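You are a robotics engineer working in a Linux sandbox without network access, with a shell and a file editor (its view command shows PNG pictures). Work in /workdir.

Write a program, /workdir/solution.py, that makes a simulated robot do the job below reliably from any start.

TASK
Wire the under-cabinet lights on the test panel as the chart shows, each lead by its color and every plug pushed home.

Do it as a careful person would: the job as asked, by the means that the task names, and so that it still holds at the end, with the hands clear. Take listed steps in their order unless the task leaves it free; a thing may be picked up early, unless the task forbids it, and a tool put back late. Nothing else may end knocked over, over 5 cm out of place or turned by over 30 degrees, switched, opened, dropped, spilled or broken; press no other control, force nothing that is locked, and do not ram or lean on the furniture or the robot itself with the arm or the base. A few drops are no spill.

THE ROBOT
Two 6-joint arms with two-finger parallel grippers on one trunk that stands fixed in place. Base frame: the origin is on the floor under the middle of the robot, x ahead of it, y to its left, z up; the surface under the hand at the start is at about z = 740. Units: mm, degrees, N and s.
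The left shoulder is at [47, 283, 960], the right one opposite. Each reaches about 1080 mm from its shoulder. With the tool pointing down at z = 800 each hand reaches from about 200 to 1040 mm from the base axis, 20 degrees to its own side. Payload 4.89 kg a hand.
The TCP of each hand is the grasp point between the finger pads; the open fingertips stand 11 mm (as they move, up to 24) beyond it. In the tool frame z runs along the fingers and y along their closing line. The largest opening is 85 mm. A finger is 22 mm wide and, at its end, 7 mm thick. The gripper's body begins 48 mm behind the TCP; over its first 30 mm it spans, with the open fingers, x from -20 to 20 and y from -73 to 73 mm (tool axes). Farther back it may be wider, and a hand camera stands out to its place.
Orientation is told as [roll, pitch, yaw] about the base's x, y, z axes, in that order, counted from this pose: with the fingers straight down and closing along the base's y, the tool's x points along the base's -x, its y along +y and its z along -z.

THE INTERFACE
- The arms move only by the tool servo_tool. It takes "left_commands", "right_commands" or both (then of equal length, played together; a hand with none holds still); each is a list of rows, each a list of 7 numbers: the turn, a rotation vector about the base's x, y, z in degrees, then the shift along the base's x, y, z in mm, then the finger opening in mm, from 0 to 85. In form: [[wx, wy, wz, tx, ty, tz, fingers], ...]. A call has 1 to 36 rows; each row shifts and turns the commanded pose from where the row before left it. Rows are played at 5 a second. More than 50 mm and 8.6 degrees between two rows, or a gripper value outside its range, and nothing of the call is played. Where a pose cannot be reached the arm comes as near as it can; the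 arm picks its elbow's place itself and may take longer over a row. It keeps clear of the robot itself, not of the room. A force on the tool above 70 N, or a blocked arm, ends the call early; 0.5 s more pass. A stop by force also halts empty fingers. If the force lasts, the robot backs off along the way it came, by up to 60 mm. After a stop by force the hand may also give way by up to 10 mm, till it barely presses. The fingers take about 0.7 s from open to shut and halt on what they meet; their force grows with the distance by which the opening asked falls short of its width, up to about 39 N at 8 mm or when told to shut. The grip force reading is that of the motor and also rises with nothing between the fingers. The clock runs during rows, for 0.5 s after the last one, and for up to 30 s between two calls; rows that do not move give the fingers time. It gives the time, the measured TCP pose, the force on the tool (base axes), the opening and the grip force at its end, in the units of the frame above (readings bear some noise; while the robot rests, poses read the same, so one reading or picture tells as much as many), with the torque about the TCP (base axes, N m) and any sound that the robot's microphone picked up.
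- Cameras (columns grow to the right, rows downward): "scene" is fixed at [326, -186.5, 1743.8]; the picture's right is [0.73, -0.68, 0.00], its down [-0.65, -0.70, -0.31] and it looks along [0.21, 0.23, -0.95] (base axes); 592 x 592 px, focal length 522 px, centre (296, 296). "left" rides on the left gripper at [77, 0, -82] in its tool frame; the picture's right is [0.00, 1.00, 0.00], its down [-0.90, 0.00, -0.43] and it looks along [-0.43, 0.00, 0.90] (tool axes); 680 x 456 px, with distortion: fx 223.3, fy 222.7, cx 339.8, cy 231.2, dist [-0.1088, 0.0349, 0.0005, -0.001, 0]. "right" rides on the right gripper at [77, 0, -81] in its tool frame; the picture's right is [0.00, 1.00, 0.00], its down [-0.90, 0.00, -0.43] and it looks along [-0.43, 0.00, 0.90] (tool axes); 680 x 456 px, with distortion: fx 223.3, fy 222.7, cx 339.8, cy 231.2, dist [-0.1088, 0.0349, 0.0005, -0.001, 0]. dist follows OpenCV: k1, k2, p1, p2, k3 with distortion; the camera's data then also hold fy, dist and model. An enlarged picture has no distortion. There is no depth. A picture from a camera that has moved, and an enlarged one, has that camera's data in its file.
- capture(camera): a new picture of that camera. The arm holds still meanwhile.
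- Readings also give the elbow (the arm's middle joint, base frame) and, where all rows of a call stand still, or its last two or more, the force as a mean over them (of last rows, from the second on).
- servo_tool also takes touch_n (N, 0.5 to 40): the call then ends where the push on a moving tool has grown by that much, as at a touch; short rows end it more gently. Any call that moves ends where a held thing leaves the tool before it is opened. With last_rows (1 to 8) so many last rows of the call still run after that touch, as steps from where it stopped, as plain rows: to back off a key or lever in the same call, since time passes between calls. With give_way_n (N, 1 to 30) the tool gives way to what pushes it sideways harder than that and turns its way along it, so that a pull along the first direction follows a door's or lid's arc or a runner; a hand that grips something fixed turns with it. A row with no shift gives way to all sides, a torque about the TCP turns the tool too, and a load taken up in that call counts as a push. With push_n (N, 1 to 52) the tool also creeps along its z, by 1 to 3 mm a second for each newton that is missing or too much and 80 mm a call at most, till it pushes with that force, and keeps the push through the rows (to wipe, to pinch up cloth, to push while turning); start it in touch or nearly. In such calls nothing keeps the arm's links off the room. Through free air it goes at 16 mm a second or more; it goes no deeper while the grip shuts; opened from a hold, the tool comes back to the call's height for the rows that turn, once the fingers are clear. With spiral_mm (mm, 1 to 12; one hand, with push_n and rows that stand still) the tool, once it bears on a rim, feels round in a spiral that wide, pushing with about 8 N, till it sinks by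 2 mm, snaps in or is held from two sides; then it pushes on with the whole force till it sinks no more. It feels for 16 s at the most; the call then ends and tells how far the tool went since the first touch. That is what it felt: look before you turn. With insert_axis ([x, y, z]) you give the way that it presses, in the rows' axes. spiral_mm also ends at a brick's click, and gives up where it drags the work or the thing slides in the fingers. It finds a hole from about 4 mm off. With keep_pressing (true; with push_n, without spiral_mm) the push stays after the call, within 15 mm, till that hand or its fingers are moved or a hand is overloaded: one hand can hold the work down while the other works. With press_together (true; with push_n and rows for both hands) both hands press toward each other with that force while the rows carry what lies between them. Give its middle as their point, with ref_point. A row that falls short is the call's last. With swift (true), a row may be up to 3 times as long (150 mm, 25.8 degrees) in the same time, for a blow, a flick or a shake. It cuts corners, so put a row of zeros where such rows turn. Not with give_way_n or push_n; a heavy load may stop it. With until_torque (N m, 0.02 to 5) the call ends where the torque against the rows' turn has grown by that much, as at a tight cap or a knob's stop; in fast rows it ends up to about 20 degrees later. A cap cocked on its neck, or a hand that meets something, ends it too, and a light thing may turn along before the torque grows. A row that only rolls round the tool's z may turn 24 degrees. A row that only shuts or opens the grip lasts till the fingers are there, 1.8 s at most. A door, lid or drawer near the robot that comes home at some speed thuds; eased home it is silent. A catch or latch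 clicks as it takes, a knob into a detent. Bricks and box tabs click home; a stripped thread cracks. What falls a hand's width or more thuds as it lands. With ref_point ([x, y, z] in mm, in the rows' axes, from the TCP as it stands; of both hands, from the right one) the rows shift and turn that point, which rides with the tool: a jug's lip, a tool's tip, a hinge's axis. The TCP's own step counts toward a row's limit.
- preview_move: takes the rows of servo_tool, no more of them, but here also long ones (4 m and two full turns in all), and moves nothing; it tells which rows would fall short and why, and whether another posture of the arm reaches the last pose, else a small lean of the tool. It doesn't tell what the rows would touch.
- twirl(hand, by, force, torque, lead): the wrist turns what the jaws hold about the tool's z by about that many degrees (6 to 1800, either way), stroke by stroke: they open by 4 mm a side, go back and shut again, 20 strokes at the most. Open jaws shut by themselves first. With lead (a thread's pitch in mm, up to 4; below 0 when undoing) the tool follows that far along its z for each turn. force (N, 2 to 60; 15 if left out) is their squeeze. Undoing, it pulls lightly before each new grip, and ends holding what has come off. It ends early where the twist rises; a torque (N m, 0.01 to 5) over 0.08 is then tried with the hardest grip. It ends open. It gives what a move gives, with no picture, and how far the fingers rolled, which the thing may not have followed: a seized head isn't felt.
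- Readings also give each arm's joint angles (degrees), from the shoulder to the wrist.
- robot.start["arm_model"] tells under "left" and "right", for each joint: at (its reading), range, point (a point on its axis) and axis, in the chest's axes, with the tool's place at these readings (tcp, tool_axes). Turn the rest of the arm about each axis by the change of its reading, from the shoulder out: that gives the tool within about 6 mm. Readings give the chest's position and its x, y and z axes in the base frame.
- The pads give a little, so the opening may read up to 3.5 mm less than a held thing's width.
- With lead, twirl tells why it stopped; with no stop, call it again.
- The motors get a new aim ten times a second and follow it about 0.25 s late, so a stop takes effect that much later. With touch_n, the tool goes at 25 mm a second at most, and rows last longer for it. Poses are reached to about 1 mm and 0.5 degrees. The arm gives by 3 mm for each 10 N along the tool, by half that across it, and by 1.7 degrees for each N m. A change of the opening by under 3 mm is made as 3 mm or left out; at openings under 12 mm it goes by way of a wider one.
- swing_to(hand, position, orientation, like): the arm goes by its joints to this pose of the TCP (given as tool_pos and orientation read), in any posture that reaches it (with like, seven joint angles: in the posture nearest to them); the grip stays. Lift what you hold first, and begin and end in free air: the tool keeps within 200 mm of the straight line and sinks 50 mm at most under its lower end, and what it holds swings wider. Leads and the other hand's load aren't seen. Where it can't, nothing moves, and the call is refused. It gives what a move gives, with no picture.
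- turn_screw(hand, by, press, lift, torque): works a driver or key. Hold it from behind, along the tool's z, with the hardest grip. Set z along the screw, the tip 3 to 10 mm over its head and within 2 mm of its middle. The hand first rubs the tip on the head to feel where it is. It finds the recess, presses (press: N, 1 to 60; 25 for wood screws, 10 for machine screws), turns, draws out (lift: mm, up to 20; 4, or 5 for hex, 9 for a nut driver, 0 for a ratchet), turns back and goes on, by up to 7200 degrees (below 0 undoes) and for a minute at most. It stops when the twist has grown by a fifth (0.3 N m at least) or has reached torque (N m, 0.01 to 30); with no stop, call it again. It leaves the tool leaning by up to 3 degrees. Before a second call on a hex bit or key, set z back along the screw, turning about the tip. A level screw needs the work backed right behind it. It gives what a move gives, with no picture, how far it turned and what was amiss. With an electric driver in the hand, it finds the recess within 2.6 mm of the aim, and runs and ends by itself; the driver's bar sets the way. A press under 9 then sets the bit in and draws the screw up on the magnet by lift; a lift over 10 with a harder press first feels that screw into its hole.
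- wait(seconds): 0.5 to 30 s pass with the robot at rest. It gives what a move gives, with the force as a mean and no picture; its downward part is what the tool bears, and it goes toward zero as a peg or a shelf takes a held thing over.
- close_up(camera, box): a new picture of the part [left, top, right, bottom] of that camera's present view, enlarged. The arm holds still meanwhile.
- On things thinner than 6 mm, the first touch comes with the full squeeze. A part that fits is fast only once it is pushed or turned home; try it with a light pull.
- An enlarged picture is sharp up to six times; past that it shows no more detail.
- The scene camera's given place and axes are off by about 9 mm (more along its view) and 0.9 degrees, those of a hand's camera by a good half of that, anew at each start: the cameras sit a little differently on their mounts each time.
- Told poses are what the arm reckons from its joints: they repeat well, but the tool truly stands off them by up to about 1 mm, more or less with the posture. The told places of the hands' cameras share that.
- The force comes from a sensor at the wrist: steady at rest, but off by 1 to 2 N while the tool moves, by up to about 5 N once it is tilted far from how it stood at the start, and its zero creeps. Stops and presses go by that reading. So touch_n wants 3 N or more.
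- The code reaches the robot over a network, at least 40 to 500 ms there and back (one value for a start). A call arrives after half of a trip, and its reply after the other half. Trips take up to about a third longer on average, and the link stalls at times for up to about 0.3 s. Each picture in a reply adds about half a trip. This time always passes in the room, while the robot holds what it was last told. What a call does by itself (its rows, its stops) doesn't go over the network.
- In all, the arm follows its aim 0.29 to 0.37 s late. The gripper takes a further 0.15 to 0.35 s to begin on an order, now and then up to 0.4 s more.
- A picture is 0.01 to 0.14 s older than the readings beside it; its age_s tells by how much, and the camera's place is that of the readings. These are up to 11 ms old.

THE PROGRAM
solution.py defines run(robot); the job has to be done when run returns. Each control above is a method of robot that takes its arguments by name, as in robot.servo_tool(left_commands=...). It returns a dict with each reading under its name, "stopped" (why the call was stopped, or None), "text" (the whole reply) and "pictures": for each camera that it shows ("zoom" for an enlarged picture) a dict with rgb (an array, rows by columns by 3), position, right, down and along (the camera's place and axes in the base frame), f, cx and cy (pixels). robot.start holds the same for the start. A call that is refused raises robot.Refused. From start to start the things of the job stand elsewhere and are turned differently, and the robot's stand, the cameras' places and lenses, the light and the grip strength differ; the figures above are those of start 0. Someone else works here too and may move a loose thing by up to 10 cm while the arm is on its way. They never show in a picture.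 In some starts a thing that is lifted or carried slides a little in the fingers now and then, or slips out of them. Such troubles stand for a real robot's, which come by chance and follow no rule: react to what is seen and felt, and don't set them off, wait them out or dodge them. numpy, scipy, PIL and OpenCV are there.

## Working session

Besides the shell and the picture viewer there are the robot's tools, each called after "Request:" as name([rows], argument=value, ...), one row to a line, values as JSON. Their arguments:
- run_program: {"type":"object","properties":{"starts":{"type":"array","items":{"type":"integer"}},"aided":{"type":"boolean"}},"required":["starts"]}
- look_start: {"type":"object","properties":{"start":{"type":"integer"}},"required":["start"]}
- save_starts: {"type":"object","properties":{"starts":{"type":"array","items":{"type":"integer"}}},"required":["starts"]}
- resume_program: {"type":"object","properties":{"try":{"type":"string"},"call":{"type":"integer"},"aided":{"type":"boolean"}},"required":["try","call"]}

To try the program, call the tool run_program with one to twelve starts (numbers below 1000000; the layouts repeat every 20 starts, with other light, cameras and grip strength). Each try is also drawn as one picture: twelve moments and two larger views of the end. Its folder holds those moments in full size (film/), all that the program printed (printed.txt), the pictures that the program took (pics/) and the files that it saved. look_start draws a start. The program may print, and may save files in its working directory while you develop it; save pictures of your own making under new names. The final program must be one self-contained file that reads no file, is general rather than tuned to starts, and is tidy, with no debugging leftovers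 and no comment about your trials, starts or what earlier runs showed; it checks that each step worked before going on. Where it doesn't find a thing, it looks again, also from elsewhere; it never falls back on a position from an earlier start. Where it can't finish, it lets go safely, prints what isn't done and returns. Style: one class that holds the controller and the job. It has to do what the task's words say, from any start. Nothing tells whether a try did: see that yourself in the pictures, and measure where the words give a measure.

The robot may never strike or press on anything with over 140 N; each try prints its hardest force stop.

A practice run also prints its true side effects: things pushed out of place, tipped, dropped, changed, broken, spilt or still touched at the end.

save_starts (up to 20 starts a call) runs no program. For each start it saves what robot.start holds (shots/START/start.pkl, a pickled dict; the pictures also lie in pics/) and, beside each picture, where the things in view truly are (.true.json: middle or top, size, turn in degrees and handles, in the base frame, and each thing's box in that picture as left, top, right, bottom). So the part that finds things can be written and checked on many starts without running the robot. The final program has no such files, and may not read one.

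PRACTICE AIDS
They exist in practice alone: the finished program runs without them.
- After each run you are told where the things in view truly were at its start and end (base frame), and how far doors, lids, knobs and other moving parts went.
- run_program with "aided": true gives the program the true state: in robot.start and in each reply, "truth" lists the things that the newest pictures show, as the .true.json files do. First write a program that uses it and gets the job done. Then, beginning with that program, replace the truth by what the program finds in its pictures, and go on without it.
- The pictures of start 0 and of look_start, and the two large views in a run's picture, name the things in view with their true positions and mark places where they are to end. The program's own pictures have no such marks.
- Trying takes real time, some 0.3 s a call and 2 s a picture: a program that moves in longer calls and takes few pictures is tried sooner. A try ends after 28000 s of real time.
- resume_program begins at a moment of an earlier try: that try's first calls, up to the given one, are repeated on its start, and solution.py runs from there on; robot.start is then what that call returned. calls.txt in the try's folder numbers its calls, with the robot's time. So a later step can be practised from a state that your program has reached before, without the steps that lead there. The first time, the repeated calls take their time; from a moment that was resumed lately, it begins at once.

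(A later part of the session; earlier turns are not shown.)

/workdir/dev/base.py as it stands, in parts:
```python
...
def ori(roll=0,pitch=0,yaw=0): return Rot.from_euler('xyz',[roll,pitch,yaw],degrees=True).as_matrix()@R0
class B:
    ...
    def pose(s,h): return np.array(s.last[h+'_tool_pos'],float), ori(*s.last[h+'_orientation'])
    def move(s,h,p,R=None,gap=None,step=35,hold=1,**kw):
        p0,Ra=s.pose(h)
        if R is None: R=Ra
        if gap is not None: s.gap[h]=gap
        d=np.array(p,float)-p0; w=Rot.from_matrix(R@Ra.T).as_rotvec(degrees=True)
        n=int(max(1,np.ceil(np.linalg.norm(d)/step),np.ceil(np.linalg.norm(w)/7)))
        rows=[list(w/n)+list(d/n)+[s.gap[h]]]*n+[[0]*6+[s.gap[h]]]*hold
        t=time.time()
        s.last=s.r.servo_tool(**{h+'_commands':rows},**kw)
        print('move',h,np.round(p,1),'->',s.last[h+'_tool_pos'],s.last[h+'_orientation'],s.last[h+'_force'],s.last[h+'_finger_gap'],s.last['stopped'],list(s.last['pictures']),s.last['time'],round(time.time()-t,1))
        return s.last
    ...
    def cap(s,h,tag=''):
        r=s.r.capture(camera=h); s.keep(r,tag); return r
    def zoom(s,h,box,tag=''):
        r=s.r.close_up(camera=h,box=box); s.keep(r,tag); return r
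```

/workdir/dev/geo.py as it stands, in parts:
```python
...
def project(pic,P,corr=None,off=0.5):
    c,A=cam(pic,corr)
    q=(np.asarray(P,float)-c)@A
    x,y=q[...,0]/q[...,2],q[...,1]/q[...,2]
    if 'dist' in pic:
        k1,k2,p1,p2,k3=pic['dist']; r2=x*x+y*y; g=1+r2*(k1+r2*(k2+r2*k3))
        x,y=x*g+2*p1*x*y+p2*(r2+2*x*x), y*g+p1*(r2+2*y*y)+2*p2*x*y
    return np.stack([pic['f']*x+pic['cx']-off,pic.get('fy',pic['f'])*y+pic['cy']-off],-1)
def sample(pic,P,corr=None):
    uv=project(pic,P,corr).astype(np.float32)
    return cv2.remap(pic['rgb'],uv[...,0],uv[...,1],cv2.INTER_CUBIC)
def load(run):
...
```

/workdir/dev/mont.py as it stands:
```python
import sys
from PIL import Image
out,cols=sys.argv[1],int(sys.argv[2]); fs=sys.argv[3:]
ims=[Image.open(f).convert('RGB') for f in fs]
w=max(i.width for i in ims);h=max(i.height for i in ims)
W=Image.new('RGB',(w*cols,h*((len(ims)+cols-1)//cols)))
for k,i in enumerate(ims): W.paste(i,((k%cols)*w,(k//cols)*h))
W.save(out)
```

View /workdir/pics/a.png

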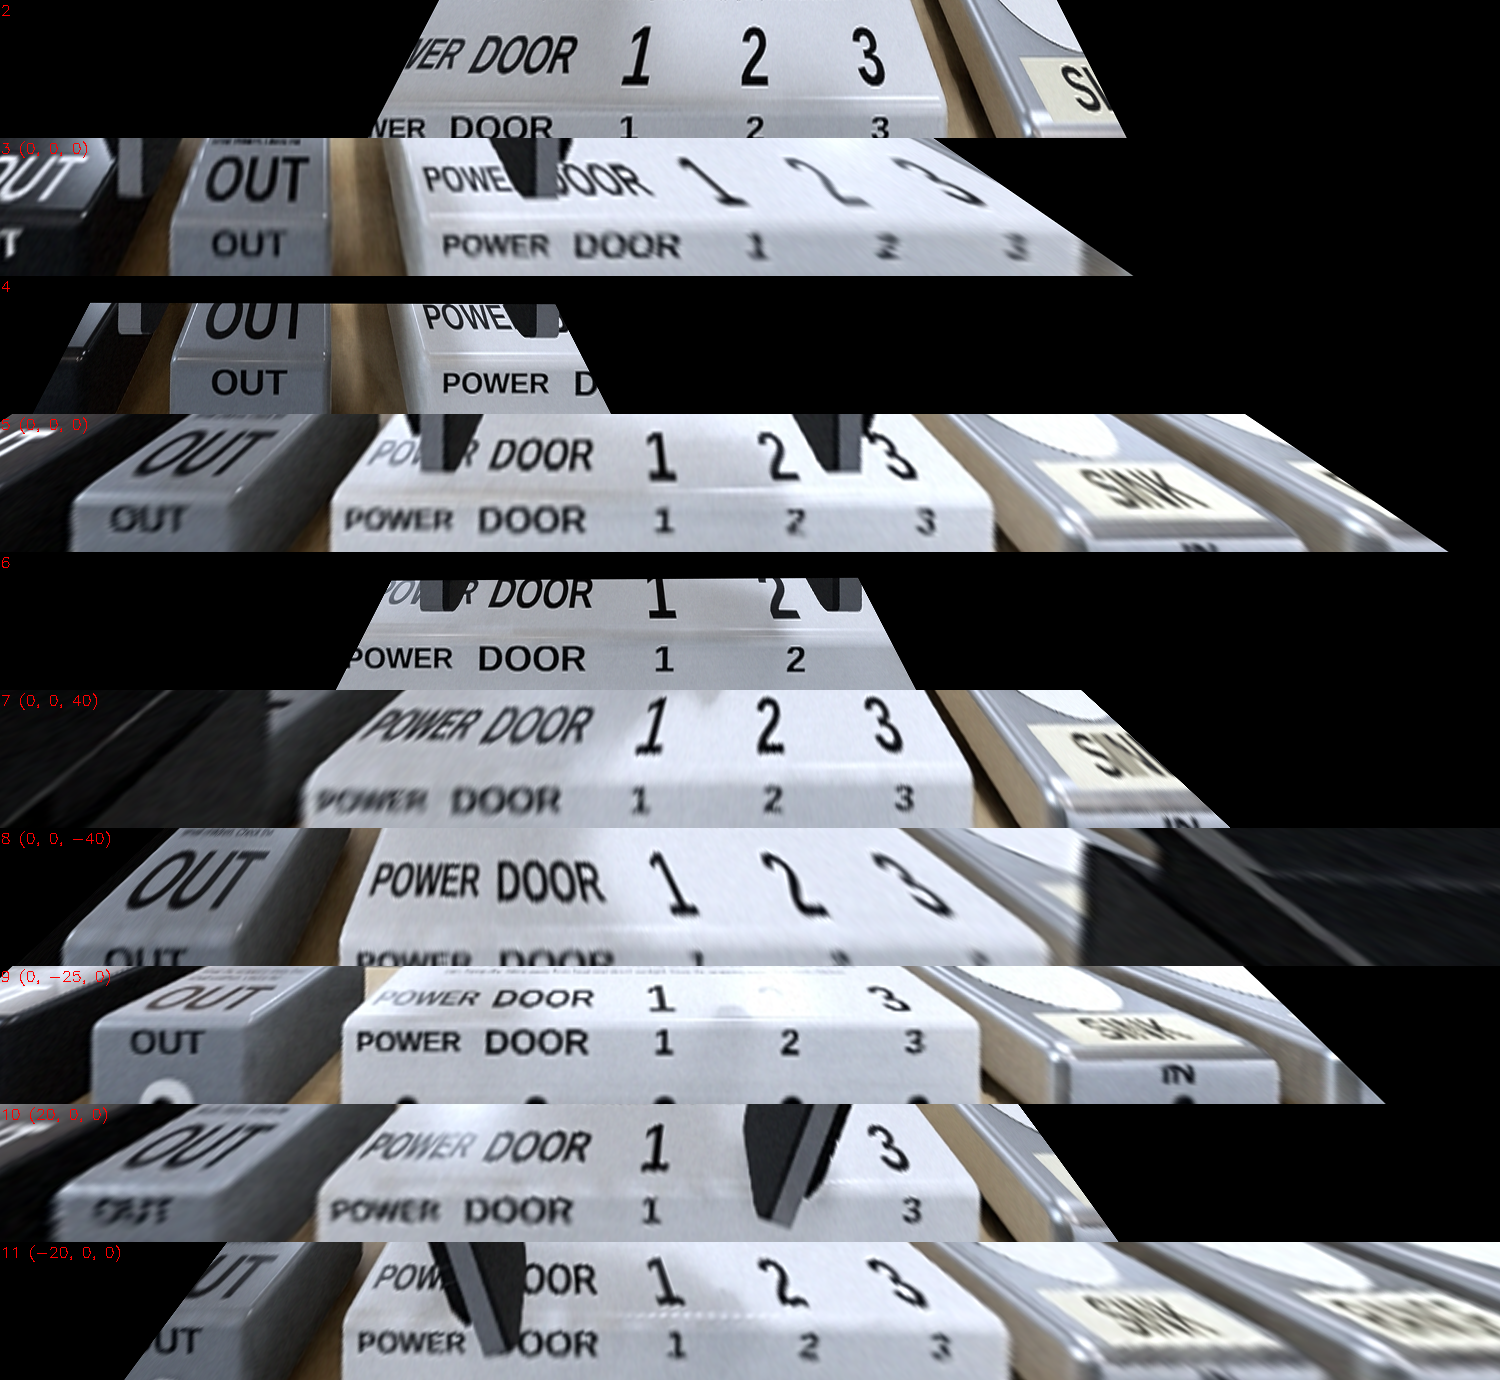

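```bash
cd /workdir; cat > dev/t1.py <<'EOF'
import sys; sys.path.insert(0,'dev')
from geo import *
L=load('003_start0')
Y,Z=np.meshgrid(np.arange(300,-300,-.4),np.arange(785,745,-.4))
rows=[]
for i,p in enumerate(L[:18]):
    if i<2: continue
    P=np.stack([np.full_like(Y,672),Y,Z],-1)
    im=sample(p,P).copy(); cv2.putText(im,f"{i} {p['tag']}",(0,15),0,.5,(255,0,0)); rows.append(im)
cv2.imwrite('pics/a.png',np.vstack([rows[i] for i in (1,3,5,6,7,8,10,12,14,15)])[...,::-1])
EOF
python3 dev/t1.py
```

```text
(no output)
```

View /workdir/pics/a.png

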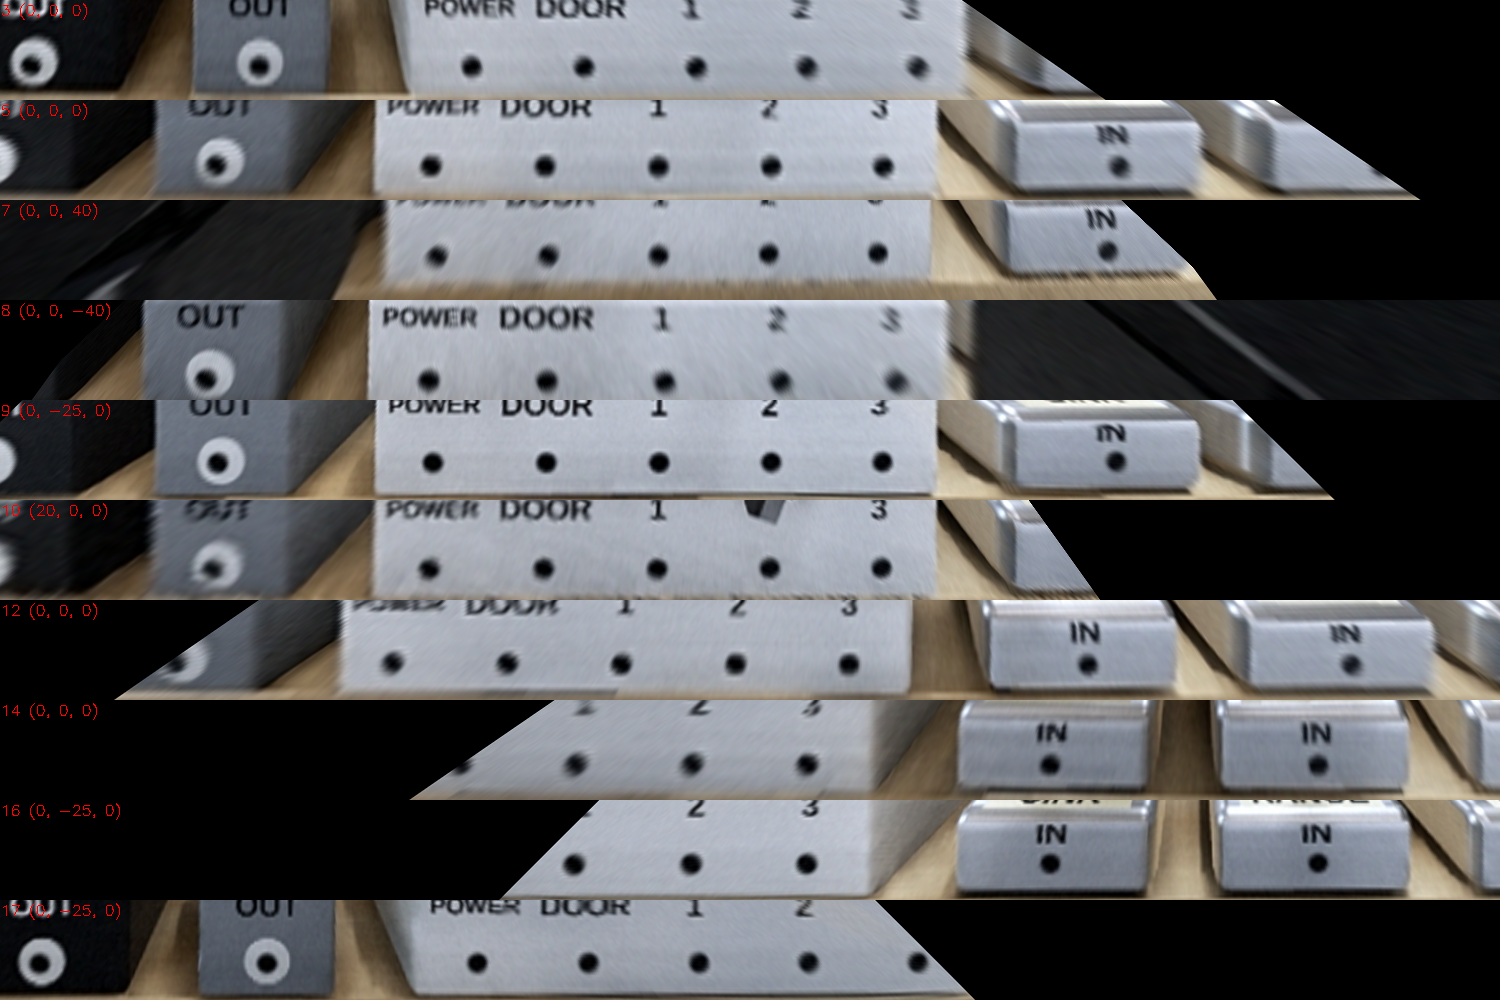

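```bash
cd /workdir; cat > dev/t2.py <<'EOF'
import sys; sys.path.insert(0,'dev')
from geo import *
from scipy.optimize import least_squares
def spot(p,S,corr,rad=6):
    g=np.arange(-rad-7,rad+7.01,.25); Y,Z=np.meshgrid(-g,-g)
    P=S+np.stack([0*Y,Y,Z],-1)
    uv=project(p,P,corr)
    H,W=p['rgb'].shape[:2]
    if uv.min()<1 or uv[...,0].max()>W-2 or uv[...,1].max()>H-2: return None
    im=sample(p,P,corr).astype(np.float32).mean(2)
    t=np.arange(-6,6.01,.25); r=np.hypot(*np.meshgrid(t,t))
    T=np.clip((r-3.1)/1.2+.5,0,1).astype(np.float32)
    M=cv2.matchTemplate(im,T,cv2.TM_CCOEFF_NORMED,mask=(r<6).astype(np.float32))
    _,s,_,(j,i)=cv2.minMaxLoc(M)
    if s<.88 or min(i,j)<1 or max(i,j)>len(M)-2: return None
    f=lambda a,b,c:.5*(a-c)/(a-2*b+c)
    dj,di=f(*M[i,j-1:j+2]),f(*M[i-1:i+2,j])
    c=(len(M)-1)/2
    Q=S+np.array([0,-(j+dj-c)*.25,-(i+di-c)*.25])
    return project(p,Q,corr),s
for run,x0,y0 in [('003_start0',661,38),('003_start11',661,38)]:
    L=load(run)
    ys=np.array([235,155,80,40,0,-40,-80,-165,-260,-354.])
    best=None
    p=L[9]
    for dx in np.arange(-20,21,4):
      for dy in np.arange(-60,61,6):
        n=sum(spot(p,np.array([x0+dx,y0+dy+y,778.]),None,4) is not None for y in ys[1:8])
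        if best is None or n>best[0]: best=(n,dx,dy)
    print(best)
    S=np.stack([np.full(10,x0+best[1]),y0+best[2]+ys,np.full(10,778.)],1)
    C={'left':np.zeros(6),'right':np.zeros(6)}
    for it in range(4):
        obs=[]
        for i,p in enumerate(L):
            if p['position'][2]>960: continue
            for k in range(10):
                if abs(S[k,1]-p['position'][1])>150: continue
                o=spot(p,S[k],C[p['hand']],8 if it<2 else 3)
                if o: obs.append((i,k,o[0]))
        def res(v):
            P=v[:30].reshape(10,3); c={'left':v[30:36],'right':v[36:42]}
            return np.concatenate([(project(L[i],P[k],c[L[i]['hand']])-uv)*223/L[i]['f'] for i,k,uv in obs]+[v[30:]*.01,(v[:30]-S.ravel())*.01])
        r=least_squares(res,np.r_[S.ravel(),C['left'],C['right']],loss='soft_l1',f_scale=.5)
        S=r.x[:30].reshape(10,3); C={'left':r.x[30:36],'right':r.x[36:42]}
    e=r.fun[:2*len(obs)].reshape(-1,2)
    print(len(obs),e.std(0)); print(S.round(2)); print(np.round(S[:,1]-S[4,1],2)); print({k:v.round(2) for k,v in C.items()})
    for i in sorted({o[0] for o in obs}):
        m=np.array([o[0]==i for o in obs]); print(i,L[i]['hand'],L[i]['kind'],L[i]['tag'],m.sum(),e[m].mean(0).round(2),e[m].std(0).round(2))
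EOF
python3 dev/t2.py
```

```text
(6, np.int64(-4), np.int64(0))
110 [0.17435159 0.1375717 ]
[[ 670.12  276.36  769.35]
 [ 669.8   196.11  769.77]
 [ 669.91  121.15  769.63]
 [ 669.97   81.13  769.57]
 [ 669.94   41.1   769.53]
 [ 670.11    1.09  769.51]
 [ 670.1   -38.9   769.54]
 [ 670.21 -123.93  769.47]
 [ 670.39 -218.96  769.32]
 [ 670.4  -313.96  769.37]]
[ 235.26  155.     80.04   40.02    0.    -40.01  -80.   -165.04 -260.06
 -355.06]
{'left': array([ 4.63,  2.65, 11.03, -0.5 , -0.62, -0.03]), 'right': array([-0.16, -0.42, -4.05, -0.34,  0.12,  0.11])}
3 left left (0, 0, 0) 5 [-0.13 -0.  ] [0.01 0.01]
4 left zoom  2 [-0.19 -0.02] [0.02 0.  ]
5 left left (0, 0, 0) 6 [-0.16  0.04] [0.09 0.03]
6 left zoom  4 [-0.24  0.08] [0.04 0.03]
7 left left (0, 0, 40) 6 [0.22 0.  ] [0.13 0.05]
8 left left (0, 0, -40) 6 [0.27 0.13] [0.09 0.08]
9 left left (0, -25, 0) 6 [ 0.03 -0.12] [0.05 0.05]
10 left left (20, 0, 0) 5 [ 0.19 -0.1 ] [0.03 0.06]
11 left left (-20, 0, 0) 5 [-0.15  0.22] [0.02 0.03]
12 left left (0, 0, 0) 5 [-0.06 -0.24] [0.04 0.07]
13 left zoom  3 [-0.14 -0.24] [0.02 0.01]
14 left left (0, 0, 0) 4 [0.1  0.03] [0.1  0.02]
15 left zoom  2 [-0.08  0.04] [0.01 0.02]
16 left left (0, -25, 0) 4 [-0.09  0.11] [0.05 0.03]
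17 left left (0, -25, 0) 5 [0.15 0.03] [0.05 0.05]
20 right right (0, 0, 0) 5 [ 0.01 -0.07] [0.1  0.03]
21 right right (0, 0, 0) 6 [-0.2   0.02] [0.07 0.01]
22 right right (0, 0, 40) 6 [0.09 0.24] [0.07 0.08]
23 right right (0, 0, -40) 6 [ 0.04 -0.03] [0.06 0.07]
24 right right (0, -25, 0) 6 [-0.14 -0.22] [0.11 0.06]
25 right right (0, 0, 0) 5 [0.19 0.16] [0.08 0.02]
26 right right (0, 0, 0) 4 [-0.17 -0.06] [0.17 0.03]
27 right right (0, -25, 0) 4 [ 0.18 -0.07] [0.09 0.03]
(6, np.int64(8), np.int64(6))
111 [0.18346294 0.1377076 ]
[[ 6.6994e+02  2.7562e+02  7.6979e+02]
 [ 6.7003e+02  1.9574e+02  7.6980e+02]
 [ 6.7014e+02  1.2079e+02  7.6974e+02]
 [ 6.7019e+02  8.0740e+01  7.6965e+02]
 [ 6.7013e+02  4.0700e+01  7.6967e+02]
 [ 6.7031e+02  6.7000e-01  7.6961e+02]
 [ 6.7025e+02 -3.9330e+01  7.6969e+02]
 [ 6.7013e+02 -1.2440e+02  7.6993e+02]
 [ 6.7013e+02 -2.1929e+02  7.6995e+02]
 [ 6.7029e+02 -3.1445e+02  7.6977e+02]]
[ 234.92  155.04   80.09   40.04    0.    -40.03  -80.03 -165.1  -259.99
 -355.15]
{'left': array([-3.7 , -2.78, -0.38, -0.07, -0.05, -0.16]), 'right': array([ 0.4 ,  3.14,  5.02,  0.32, -0.37, -0.69])}
3 left left (0, 0, 0) 5 [-0.15  0.03] [0.06 0.07]
4 left zoom  2 [-0.19  0.07] [0.02 0.01]
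5 left left (0, 0, 0) 6 [ 0.04 -0.1 ] [0.03 0.01]
6 left zoom  4 [-0.02 -0.22] [0.03 0.01]
7 left left (0, 0, 40) 6 [0.21 0.25] [0.13 0.11]
8 left left (0, 0, -40) 6 [-0.26  0.1 ] [0.1  0.08]
9 left left (0, -25, 0) 6 [-0.14 -0.17] [0.23 0.02]
10 left left (20, 0, 0) 5 [ 0.14 -0.05] [0.07 0.05]
11 left left (-20, 0, 0) 6 [-0.09 -0.02] [0.13 0.06]
12 left left (0, 0, 0) 5 [0.18 0.06] [0.05 0.07]
13 left zoom  3 [0.16 0.07] [0.04 0.06]
14 left left (0, 0, 0) 4 [-0.03  0.09] [0.11 0.07]
15 left zoom  2 [-0.08  0.04] [0.04 0.06]
16 left left (0, -25, 0) 4 [ 0.15 -0.19] [0.11 0.03]
17 left left (0, -25, 0) 5 [0.04 0.08] [0.08 0.04]
20 right right (0, 0, 0) 5 [0.21 0.09] [0.07 0.04]
21 right right (0, 0, 0) 6 [ 0.03 -0.1 ] [0.06 0.03]
22 right right (0, 0, 40) 6 [-0.16 -0.08] [0.13 0.13]
23 right right (0, 0, -40) 6 [0.25 0.05] [0.1 0.2]
24 right right (0, -25, 0) 6 [-0.08 -0.06] [0.15 0.03]
25 right right (0, 0, 0) 5 [-0.11  0.03] [0.07 0.06]
26 right right (0, 0, 0) 4 [0.06 0.1 ] [0.05 0.12]
27 right right (0, -25, 0) 4 [-0.23  0.12] [0.12 0.09]
```

```bash
cd /workdir; cat >> dev/base.py <<'EOF'
    def say(s,*a):
        with open('log.txt','a') as f: print(*a,file=f)
    def plugs(s):
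        r=s.r.capture(camera='scene')
        return [t for t in r['truth'] if 'plug' in t['name']]
EOF
sed -i "s/^        print('move',h,np.round(p,1)/        s.say('move',h,np.round(p,1)/; s/,list(s.last\['pictures'\]),s.last\['time'\],round(time.time()-t,1))/,s.last[h+'_moment'],[l for l in s.last['text'].split('\\\\n') if not l.startswith(('left','right','chest','time'))],s.last['time'])/" dev/base.py
cat dev/base.py > solution.py; cat >> solution.py <<'EOF'
def run(robot):
    b=B(robot)
    Y=dict(zip('driver sensor power door 1 2 3 sink range pantry'.split(),41+np.array([235,155,80,40,0,-40,-80,-165,-260,-355.])))
    def pick(h,x,y,yaw):
        u=np.array([np.cos(np.radians(yaw)),np.sin(np.radians(yaw)),0]); p=np.array([x,y,765.5])-2*u
        b.move(h,p+[0,0,50],ori(0,0,yaw),gap=26)
        b.move(h,p,ori(0,0,yaw),step=15,hold=2)
        b.move(h,p,ori(0,0,yaw),gap=0,hold=4)
        b.move(h,p+[0,0,45],ori(0,0,yaw),step=15)
        b.zoom(h,[280,240,400,360])
    def put(h,name,slow=False,dy=0,dz=0):
        p=np.array([670-26-5,Y[name]+dy,789.1+dz])
        b.move(h,p+[-10,0,25],ori(),step=20)
        b.move(h,p,ori(),step=10,hold=2)
        b.move(h,p,ori(),step=10,hold=2)
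        b.zoom(h,[280,240,400,360])
        if slow:
            for i in range(20):
                b.last=robot.servo_tool(**{h+'_commands':[[0,0,0,1,0,0,0],[0]*7,[0]*7]})
                b.say(b.last[h+'_tool_pos'],b.last[h+'_orientation'],b.last[h+'_force'],b.last[h+'_moment'],[l for l in b.last['text'].split('\n') if not l.startswith(('left','right','chest','time'))])
                if b.last[h+'_force'][0]<-30: break
        else:
            b.move(h,p+[20,0,0],ori(),step=1.5,touch_n=25)
        b.zoom(h,[280,240,400,360])
        q,_=b.pose(h)
        b.move(h,q,ori(),gap=26,hold=4)
        b.zoom(h,[280,240,400,360])
        b.move(h,q+[-5,0,60],ori(),step=15)
        b.cap(h)
    b.move('right',[450,-450,1050],ori())
    pick('left',612,79,-11); put('left','1',True)
    b.say(b.plugs())
    pick('left',598,-6,-11); put('left','range')
    b.say(b.plugs())
    pick('left',547,163,26)
    for z in (850,950,1050,1150):
        b.move('left',[500,200,z],ori(0,0,26),step=20); b.cap('scene')
    b.move('left',[500,0,1150],ori(0,0,0),step=20); b.cap('scene')
    for z in (1050,950,850):
        b.move('left',[600,0,z],ori(0,0,0),step=20); b.cap('scene')
    put('left','2',dy=1.5)
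    b.move('left',[560,0,1000],ori(0,25,0)); b.cap('left')
    b.move('left',[450,450,1050],ori()); b.say(b.plugs())
EOF
```

```text
(no output)
```

Request:
run_program(starts=[0], aided=true)

```text
start 0: the program ran to its end; ended at 144 s after 87 calls; force stops 0; side effects: none; picture: runs/004_start0/film.png
truly, at the start (base frame, mm): white link lead middle [435.0, 157.0, 744.0]; white barrel plug middle [517.0, 242.0, 746.0], turned -67.0 degrees; white barrel plug middle [547.0, 163.0, 746.0], turned -64.0 degrees; black link lead middle [506.0, 166.0, 744.0]; black barrel plug middle [618.0, 202.0, 746.0], turned -92.0 degrees; black barrel plug middle [611.0, 119.0, 746.0], turned -94.0 degrees; white link lead middle [499.0, 58.0, 744.0]; white barrel plug middle [612.0, 79.0, 746.0], turned -101.0 degrees; white barrel plug middle [598.0, -6.0, 746.0], turned -101.0 degrees; yellow link lead middle [506.0, -125.0, 744.0]; yellow barrel plug middle [624.0, -106.0, 746.0], turned -101.0 degrees; yellow barrel plug middle [599.0, -186.0, 746.0], turned -99.0 degrees; white link lead middle [496.0, -243.0, 743.0]; white barrel plug middle [606.0, -237.0, 746.0], turned -110.0 degrees; white barrel plug middle [588.0, -317.0, 746.0], turned -108.0 degrees; swivel spout middle [637.0, -490.0, 794.0], turned -90.0 degrees
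truly, at the end (base frame, mm): white link lead middle [498.0, 58.0, 745.0]; white barrel plug middle [510.0, 208.0, 746.0], turned -12.0 degrees; white barrel plug middle [553.0, 104.0, 746.0], turned -6.0 degrees; black link lead middle [539.0, 80.0, 746.0]; black barrel plug middle [615.0, 197.0, 746.0], turned -46.0 degrees; black barrel plug middle [622.0, 101.0, 748.0], turned -45.0 degrees; white link lead middle [568.0, -76.0, 754.0]; white barrel plug middle [656.0, 40.0, 770.0], turned -90.0 degrees; white barrel plug middle [656.0, -220.0, 770.0], turned -90.0 degrees; yellow link lead middle [506.0, -125.0, 744.0]; yellow barrel plug middle [624.0, -106.0, 746.0], turned -101.0 degrees; yellow barrel plug middle [599.0, -186.0, 746.0], turned -99.0 degrees; white link lead middle [496.0, -243.0, 743.0]; white barrel plug middle [606.0, -237.0, 746.0], turned -110.0 degrees; white barrel plug middle [588.0, -317.0, 746.0], turned -108.0 degrees; hot handle middle [494.0, -490.0, 787.0], turned -90.0 degrees
```

```bash
cd /workdir; cut -c1-260 runs/004_start0/log.txt; ls runs/004_start0/pics/*.png | xargs -n1 basename | tr '\n' ' '
```

```text
move right [ 450 -450 1050] -> [450.0, -449.7, 1050.0] [0.0, -0.1, 0.1] [-0.2, -0.2, 0.1] 85.0 None [0.06, -0.04, -0.01] [] 2.5
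move left [610.   79.4 815.5] -> [610.1, 78.5, 815.2] [-0.2, 0.1, -11.1] [-0.4, 0.5, 0.1] 26.2 None [-0.05, -0.03, 0.0] [] 6.0
move left [610.   79.4 765.5] -> [610.3, 79.7, 765.9] [0.2, -0.2, -11.1] [0.0, 0.0, 0.2] 26.2 None [0.01, 0.02, 0.02] [] 8.2
move left [610.   79.4 765.5] -> [610.3, 79.6, 765.9] [-0.1, 0.0, -10.8] [0.0, 0.3, 0.1] 11.9 None [-0.02, 0.0, 0.02] [] 10.3
move left [610.   79.4 810.5] -> [609.8, 78.9, 810.3] [0.1, 0.3, -11.3] [-0.3, 0.7, -0.8] 11.9 None [-0.08, -0.04, 0.0] [] 12.1
move left [629.   41.  814.1] -> [629.5, 41.5, 814.0] [-0.3, -0.3, 0.0] [0.3, 0.8, -0.4] 11.9 None [-0.08, 0.06, 0.0] [] 14.5
move left [639.   41.  789.1] -> [638.0, 40.6, 789.6] [0.1, 0.0, 0.5] [0.0, 0.4, 0.0] 11.9 None [-0.02, 0.02, 0.02] [] 16.6
move left [639.   41.  789.1] -> [639.7, 40.5, 789.3] [0.1, 0.0, 0.0] [0.0, 0.3, 0.2] 11.9 None [-0.01, 0.03, 0.0] [] 18.2
[640.4, 41.4, 789.3] [0.1, 0.0, 0.0] [0.1, 0.1, 0.0] [0.0, 0.04, 0.0] []
[641.7, 41.3, 789.2] [0.1, 0.0, 0.0] [0.1, 0.3, 0.4] [-0.02, 0.02, 0.0] []
[642.4, 40.9, 789.4] [0.1, 0.0, 0.0] [0.0, 0.2, -0.1] [-0.01, 0.04, -0.01] []
[643.7, 40.7, 788.8] [0.1, 0.0, 0.0] [-0.2, 0.1, -0.3] [0.0, 0.0, 0.01] []
[644.9, 40.7, 789.6] [0.1, 0.0, 0.0] [-2.4, 0.1, 1.7] [-0.05, 0.01, 0.0] []
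[644.9, 40.7, 789.6] [0.1, 0.0, 0.0] [-2.4, -0.3, 1.8] [-0.03, -0.01, -0.01] []
[645.7, 41.0, 789.5] [0.1, 0.1, 0.0] [-4.2, 0.2, 3.0] [0.01, 0.01, -0.01] []
[645.9, 40.9, 789.5] [0.1, 0.1, 0.0] [-4.9, 0.6, 3.1] [-0.04, 0.04, 0.0] []
[647.0, 40.9, 789.7] [0.1, 0.2, 0.0] [-8.3, 0.5, 4.1] [0.01, 0.01, 0.01] []
[647.9, 40.8, 789.7] [0.1, 0.2, 0.0] [-7.6, 0.6, 3.1] [-0.02, 0.03, 0.01] []
[648.3, 40.8, 789.7] [0.1, 0.3, 0.0] [-8.8, 0.6, 3.7] [0.0, 0.11, 0.02] []
[648.3, 40.8, 789.9] [0.1, 0.4, 0.0] [-9.5, 0.5, 3.7] [0.01, 0.1, 0.02] []
[649.2, 40.7, 789.8] [0.1, 0.5, 0.0] [-12.2, 0.7, 4.4] [-0.02, 0.12, 0.02] []
[649.5, 40.7, 789.9] [0.1, 0.6, 0.0] [-13.3, 0.9, 4.5] [-0.02, 0.18, 0.03] []
[652.6, 40.8, 789.7] [0.1, 0.4, -0.1] [-9.1, 0.0, 3.5] [-0.04, 0.07, -0.01] ['heard: snap']
[652.6, 40.8, 789.7] [0.1, 0.4, -0.1] [-8.9, 0.0, 3.7] [-0.03, 0.11, 0.0] []
[654.0, 40.7, 789.9] [0.1, 0.4, -0.1] [-9.2, -0.1, 4.2] [-0.04, 0.14, -0.02] []
[654.1, 40.7, 789.9] [0.1, 0.6, 0.0] [-13.8, 0.5, 4.8] [-0.03, 0.17, 0.0] []
[654.1, 40.7, 789.9] [0.1, 0.6, 0.0] [-13.5, 0.5, 5.3] [-0.03, 0.2, 0.01] []
[654.2, 40.6, 790.0] [0.2, 0.8, 0.0] [-18.2, 1.0, 5.9] [-0.01, 0.26, 0.01] []
move left [654.2  40.6 790. ] -> [659.1, 41.2, 788.9] [0.2, -0.7, 0.0] [-2.2, 0.7, 0.2] 25.9 None [-0.03, -0.02, 0.02] [] 55.1
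move left [649.2  40.6 850. ] -> [649.4, 40.9, 850.7] [-0.3, 0.1, 0.0] [0.0, 0.0, -0.3] 25.9 None [0.03, 0.0, -0.02] [] 57.9
[{'name': 'white barrel plug', 'centre': [518.0, 241.0, 746.0], 'size': [12.0, 12.0, 48.0], 'yaw': -55.0, 'tilt': 90, 'foot_top_z': [740.0, 753.0]}, {'name': 'white barrel plug', 'centre': [554.0, 163.0, 746.0], 'size': [12.0, 12.0, 48.0], 'yaw': -42.0, 'tilt'
move left [596.   -5.6 815.5] -> [596.0, -5.8, 814.3] [0.1, 0.0, -11.3] [0.1, 0.2, 0.1] 25.9 None [0.01, 0.02, 0.01] [] 60.8
move left [596.   -5.6 765.5] -> [596.2, -6.3, 765.8] [0.1, 0.0, -11.3] [0.0, 0.4, 0.0] 25.9 None [-0.01, 0.01, 0.02] [] 63.1
move left [596.   -5.6 765.5] -> [595.7, -5.5, 765.8] [0.1, 0.0, -10.8] [0.4, 0.0, -0.1] 12.2 None [0.03, 0.05, 0.03] [] 65.1
move left [596.   -5.6 810.5] -> [596.2, -5.2, 810.3] [0.1, 0.0, -10.8] [0.2, -0.1, -0.9] 12.2 None [0.03, 0.01, -0.02] [] 67.0
move left [ 629.  -219.   814.1] -> [629.2, -218.1, 813.6] [-0.2, -0.2, -0.1] [-0.1, 0.7, -0.4] 12.2 None [-0.03, 0.0, 0.0] [] 71.0
move left [ 639.  -219.   789.1] -> [639.1, -219.4, 789.4] [-0.2, -0.2, -0.1] [-0.4, 0.5, 0.1] 12.2 None [-0.02, -0.04, -0.01] [] 73.0
move left [ 639.  -219.   789.1] -> [639.2, -219.2, 788.9] [0.1, 0.1, -0.1] [0.0, 0.4, -0.2] 12.2 None [0.0, 0.01, 0.01] [] 74.7
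move left [ 659.  -219.   789.1] -> [654.1, -219.3, 789.6] [0.1, 0.6, 0.4] [-12.9, 2.9, 3.7] 12.2 None [0.02, 0.09, 0.06] ['heard: snap'] 79.3
move left [ 654.1 -219.3  789.6] -> [659.0, -219.3, 789.0] [-0.2, -0.4, -0.1] [-0.1, 0.0, 0.1] 25.5 None [0.01, -0.02, -0.01] [] 82.3
move left [ 649.1 -219.3  849.6] -> [648.9, -219.3, 849.4] [0.1, -0.2, -0.1] [0.3, 0.6, -0.2] 25.5 None [-0.06, 0.04, -0.02] [] 85.1
[{'name': 'white barrel plug', 'centre': [510.0, 208.0, 746.0], 'size': [12.0, 12.0, 48.0], 'yaw': -12.0, 'tilt': 90, 'foot_top_z': [740.0, 753.0]}, {'name': 'white barrel plug', 'centre': [553.0, 104.0, 746.0], 'size': [12.0, 12.0, 48.0], 'yaw': -6.0, 'tilt':
move left [545.2 162.1 815.5] -> [545.8, 162.4, 815.4] [-0.1, -0.1, 26.0] [0.1, 0.5, -0.1] 25.5 None [-0.05, 0.0, -0.01] [] 89.8
move left [545.2 162.1 765.5] -> [545.3, 161.6, 766.9] [-0.1, 0.0, 25.9] [-0.7, 0.4, 3.3] 25.5 None [-0.05, -0.02, 0.0] [] 92.1
move left [545.2 162.1 765.5] -> [545.5, 161.3, 766.8] [-0.4, 0.1, 25.8] [-2.0, -2.6, 6.6] 0.0 None [-0.08, -0.02, 0.02] [] 94.1
move left [545.2 162.1 810.5] -> [544.7, 163.3, 808.2] [0.4, 0.3, 26.3] [0.4, 0.2, -0.5] 0.0 None [0.01, 0.08, -0.01] [] 96.0
move left [500 200 850] -> [500.0, 200.5, 849.2] [0.1, -0.3, 26.3] [1.0, -0.2, -0.1] 0.0 None [0.05, 0.12, 0.0] [] 98.5
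move left [500 200 950] -> [499.5, 199.8, 950.3] [-0.1, 0.1, 25.8] [0.4, 0.7, -0.3] 0.0 None [-0.06, 0.06, 0.0] [] 101.5
move left [ 500  200 1050] -> [500.0, 199.8, 1050.4] [-0.1, 0.1, 25.8] [-0.2, 0.3, -0.1] 0.0 None [-0.05, -0.04, -0.01] [] 104.3
move left [ 500  200 1150] -> [500.0, 199.5, 1149.1] [0.3, 0.1, 26.3] [0.3, 0.6, -0.2] 0.0 None [-0.08, 0.04, -0.02] [] 107.1
move left [ 500    0 1150] -> [500.2, 0.1, 1150.7] [0.0, 0.0, -0.2] [0.1, 0.7, 0.4] 0.0 None [-0.09, 0.02, -0.01] [] 110.9
move left [ 600    0 1050] -> [600.7, 0.5, 1050.0] [0.0, 0.0, -0.1] [-0.5, 0.0, 0.2] 0.0 None [0.02, -0.07, 0.02] [] 114.3
move left [600   0 950] -> [599.7, 0.2, 949.8] [0.0, 0.0, -0.1] [0.2, 0.5, 0.3] 0.0 None [-0.05, 0.02, 0.01] [] 117.3
move left [600   0 850] -> [600.1, -0.0, 849.4] [-0.3, -0.2, 0.4] [0.1, 0.7, 0.2] 0.0 None [-0.06, 0.02, 0.02] [] 120.1
move left [629.    2.5 814.1] -> [629.7, 2.8, 814.3] [0.0, 0.1, -0.2] [-0.1, 0.2, 0.4] 0.0 None [-0.04, -0.01, 0.01] [] 122.5
move left [639.    2.5 789.1] -> [638.1, 2.0, 788.8] [0.0, 0.1, -0.2] [-0.1, 0.3, 0.3] 0.0 None [-0.01, -0.01, 0.03] [] 124.5
move left [639.    2.5 789.1] -> [639.4, 2.0, 788.9] [0.4, -0.2, 0.3] [0.2, 0.6, 0.2] 0.0 None [-0.06, 0.02, 0.02] [] 126.2
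move left [659.    2.5 789.1] -> [658.7, 2.8, 789.1] [0.0, 0.1, -0.2] [0.1, 0.9, -0.2] 0.0 None [-0.12, 0.01, 0.02] [] 130.8
move left [658.7   2.8 789.1] -> [658.7, 2.8, 789.5] [-0.2, -0.1, 0.2] [0.0, 0.5, 0.1] 25.9 None [-0.06, -0.01, 0.0] [] 133.4
move left [653.7   2.8 849.1] -> [654.5, 2.8, 848.9] [-0.3, -0.2, 0.2] [0.0, 0.7, -0.3] 25.9 None [-0.08, -0.01, -0.01] [] 136.0
move left [ 560    0 1000] -> [559.2, -0.2, 999.9] [0.1, 25.3, -0.1] [1.1, 0.9, -0.6] 25.9 None [-0.08, 0.2, 0.05] [] 139.0
move left [ 450  450 1050] -> [450.2, 449.9, 1050.7] [0.2, 0.0, 0.0] [0.2, -0.3, 0.1] 25.9 None [0.07, 0.02, 0.04] [] 143.6
[{'name': 'white barrel plug', 'centre': [510.0, 208.0, 746.0], 'size': [12.0, 12.0, 48.0], 'yaw': -12.0, 'tilt': 90, 'foot_top_z': [740.0, 753.0]}, {'name': 'white barrel plug', 'centre': [553.0, 104.0, 746.0], 'size': [12.0, 12.0, 48.0], 'yaw': -6.0, 'tilt':
000_left.png 000_right.png 000_scene.png 008_zoom.png 013_zoom.png 039_zoom.png 042_zoom.png 044_left.png 045_scene.png 051_zoom.png 056_zoom.png 059_zoom.png 061_zoom.png 064_left.png 065_scene.png 071_zoom.png 074_scene.png 076_scene.png 078_scene.png 080_scene.png 082_scene.png 084_scene.png 086_scene.png 088_scene.png 092_zoom.png 095_zoom.png 097_zoom.png 099_left.png 102_left.png 104_scene.png 
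```

```bash
cd /workdir/runs/004_start0/pics; python3 /workdir/dev/mont.py /workdir/pics/a.png 2 013_zoom.png 039_zoom.png 042_zoom.png 044_left.png 064_left.png 102_left.png
```

```text
(no output)
```

View /workdir/pics/a.png

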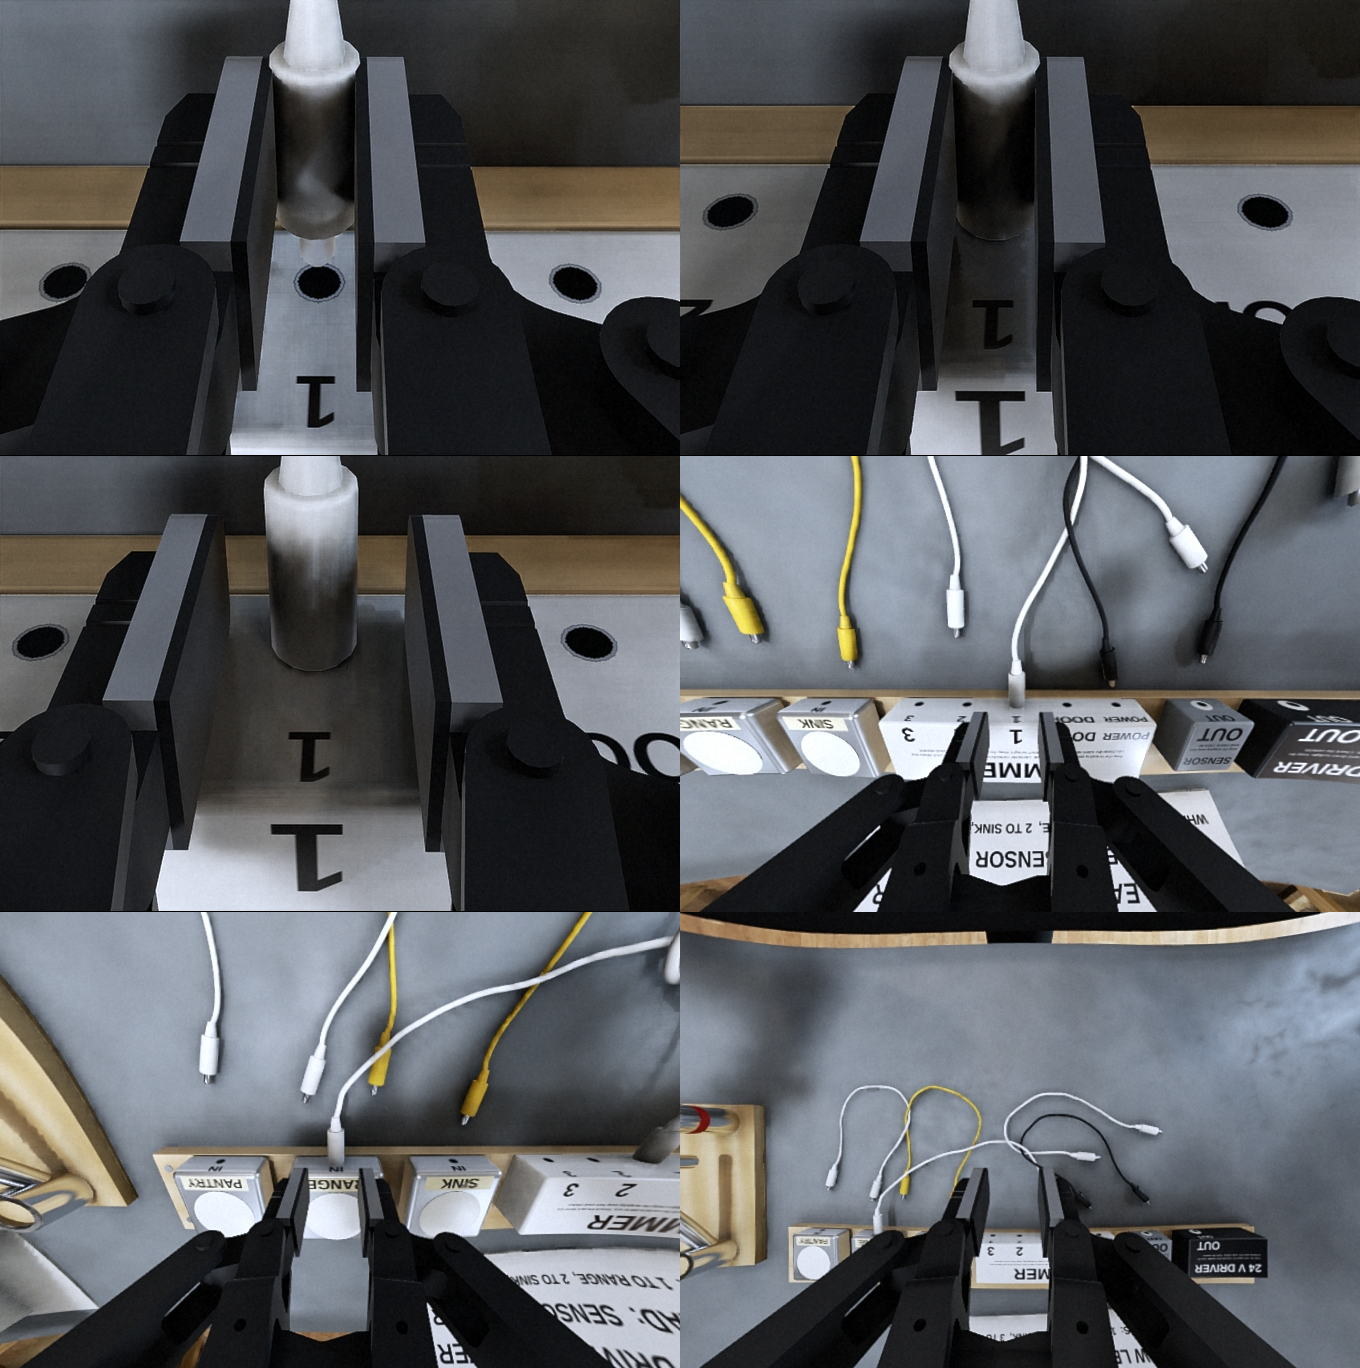

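```bash
cd /workdir; cat > dev/t3.py <<'EOF'
import sys; sys.path.insert(0,'dev')
from geo import *
L=load('002_start0'); C=np.array([ 4.63,  2.65, 11.03, -0.5 , -0.62, -0.03])
def grid(im,xs,ys,step,ox=0,oy=0):
    im=im.copy()
    for i,x in enumerate(xs):
        if abs((x-ox)/step-round((x-ox)/step))<1e-3: cv2.line(im,(0,i),(12,i),(255,0,0)); cv2.putText(im,f'{x-ox:.0f}',(14,i+4),0,.4,(255,0,0))
    for j,y in enumerate(ys):
        if abs((y-oy)/step-round((y-oy)/step))<1e-3: cv2.line(im,(j,0),(j,12),(255,0,0)); cv2.putText(im,f'{y-oy:.0f}',(j-10,24),0,.4,(255,0,0))
    return im
rows=[]
for z in (760,782,792):
    xs=np.arange(760,640,-.5); ys=np.arange(391,-389,-.5)
    Y,X=np.meshgrid(ys,xs); rows.append(grid(sample(L[0],np.stack([X,Y,0*X+z],-1),C),xs,ys,20,670,1))
r=[]
for p,c,a in [(L[10],(598,-6),-11),(L[8],(618,202),-2),(L[6],(599,-186),-9),(L[4],(612,79),-11)]:
    xs=np.arange(30,-40,-.125); ys=np.arange(24,-24.75,-.125); V,U=np.meshgrid(ys,xs); a=np.radians(a)
    r.append(grid(sample(p,np.stack([c[0]+U*np.cos(a)-V*np.sin(a),c[1]+U*np.sin(a)+V*np.cos(a),0*U+746],-1),C),xs,ys,5))
rows.append(np.hstack(r))
cv2.imwrite('pics/a.png',np.vstack(rows)[...,::-1])
EOF
python3 dev/t3.py
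```

```text
(no output)
```

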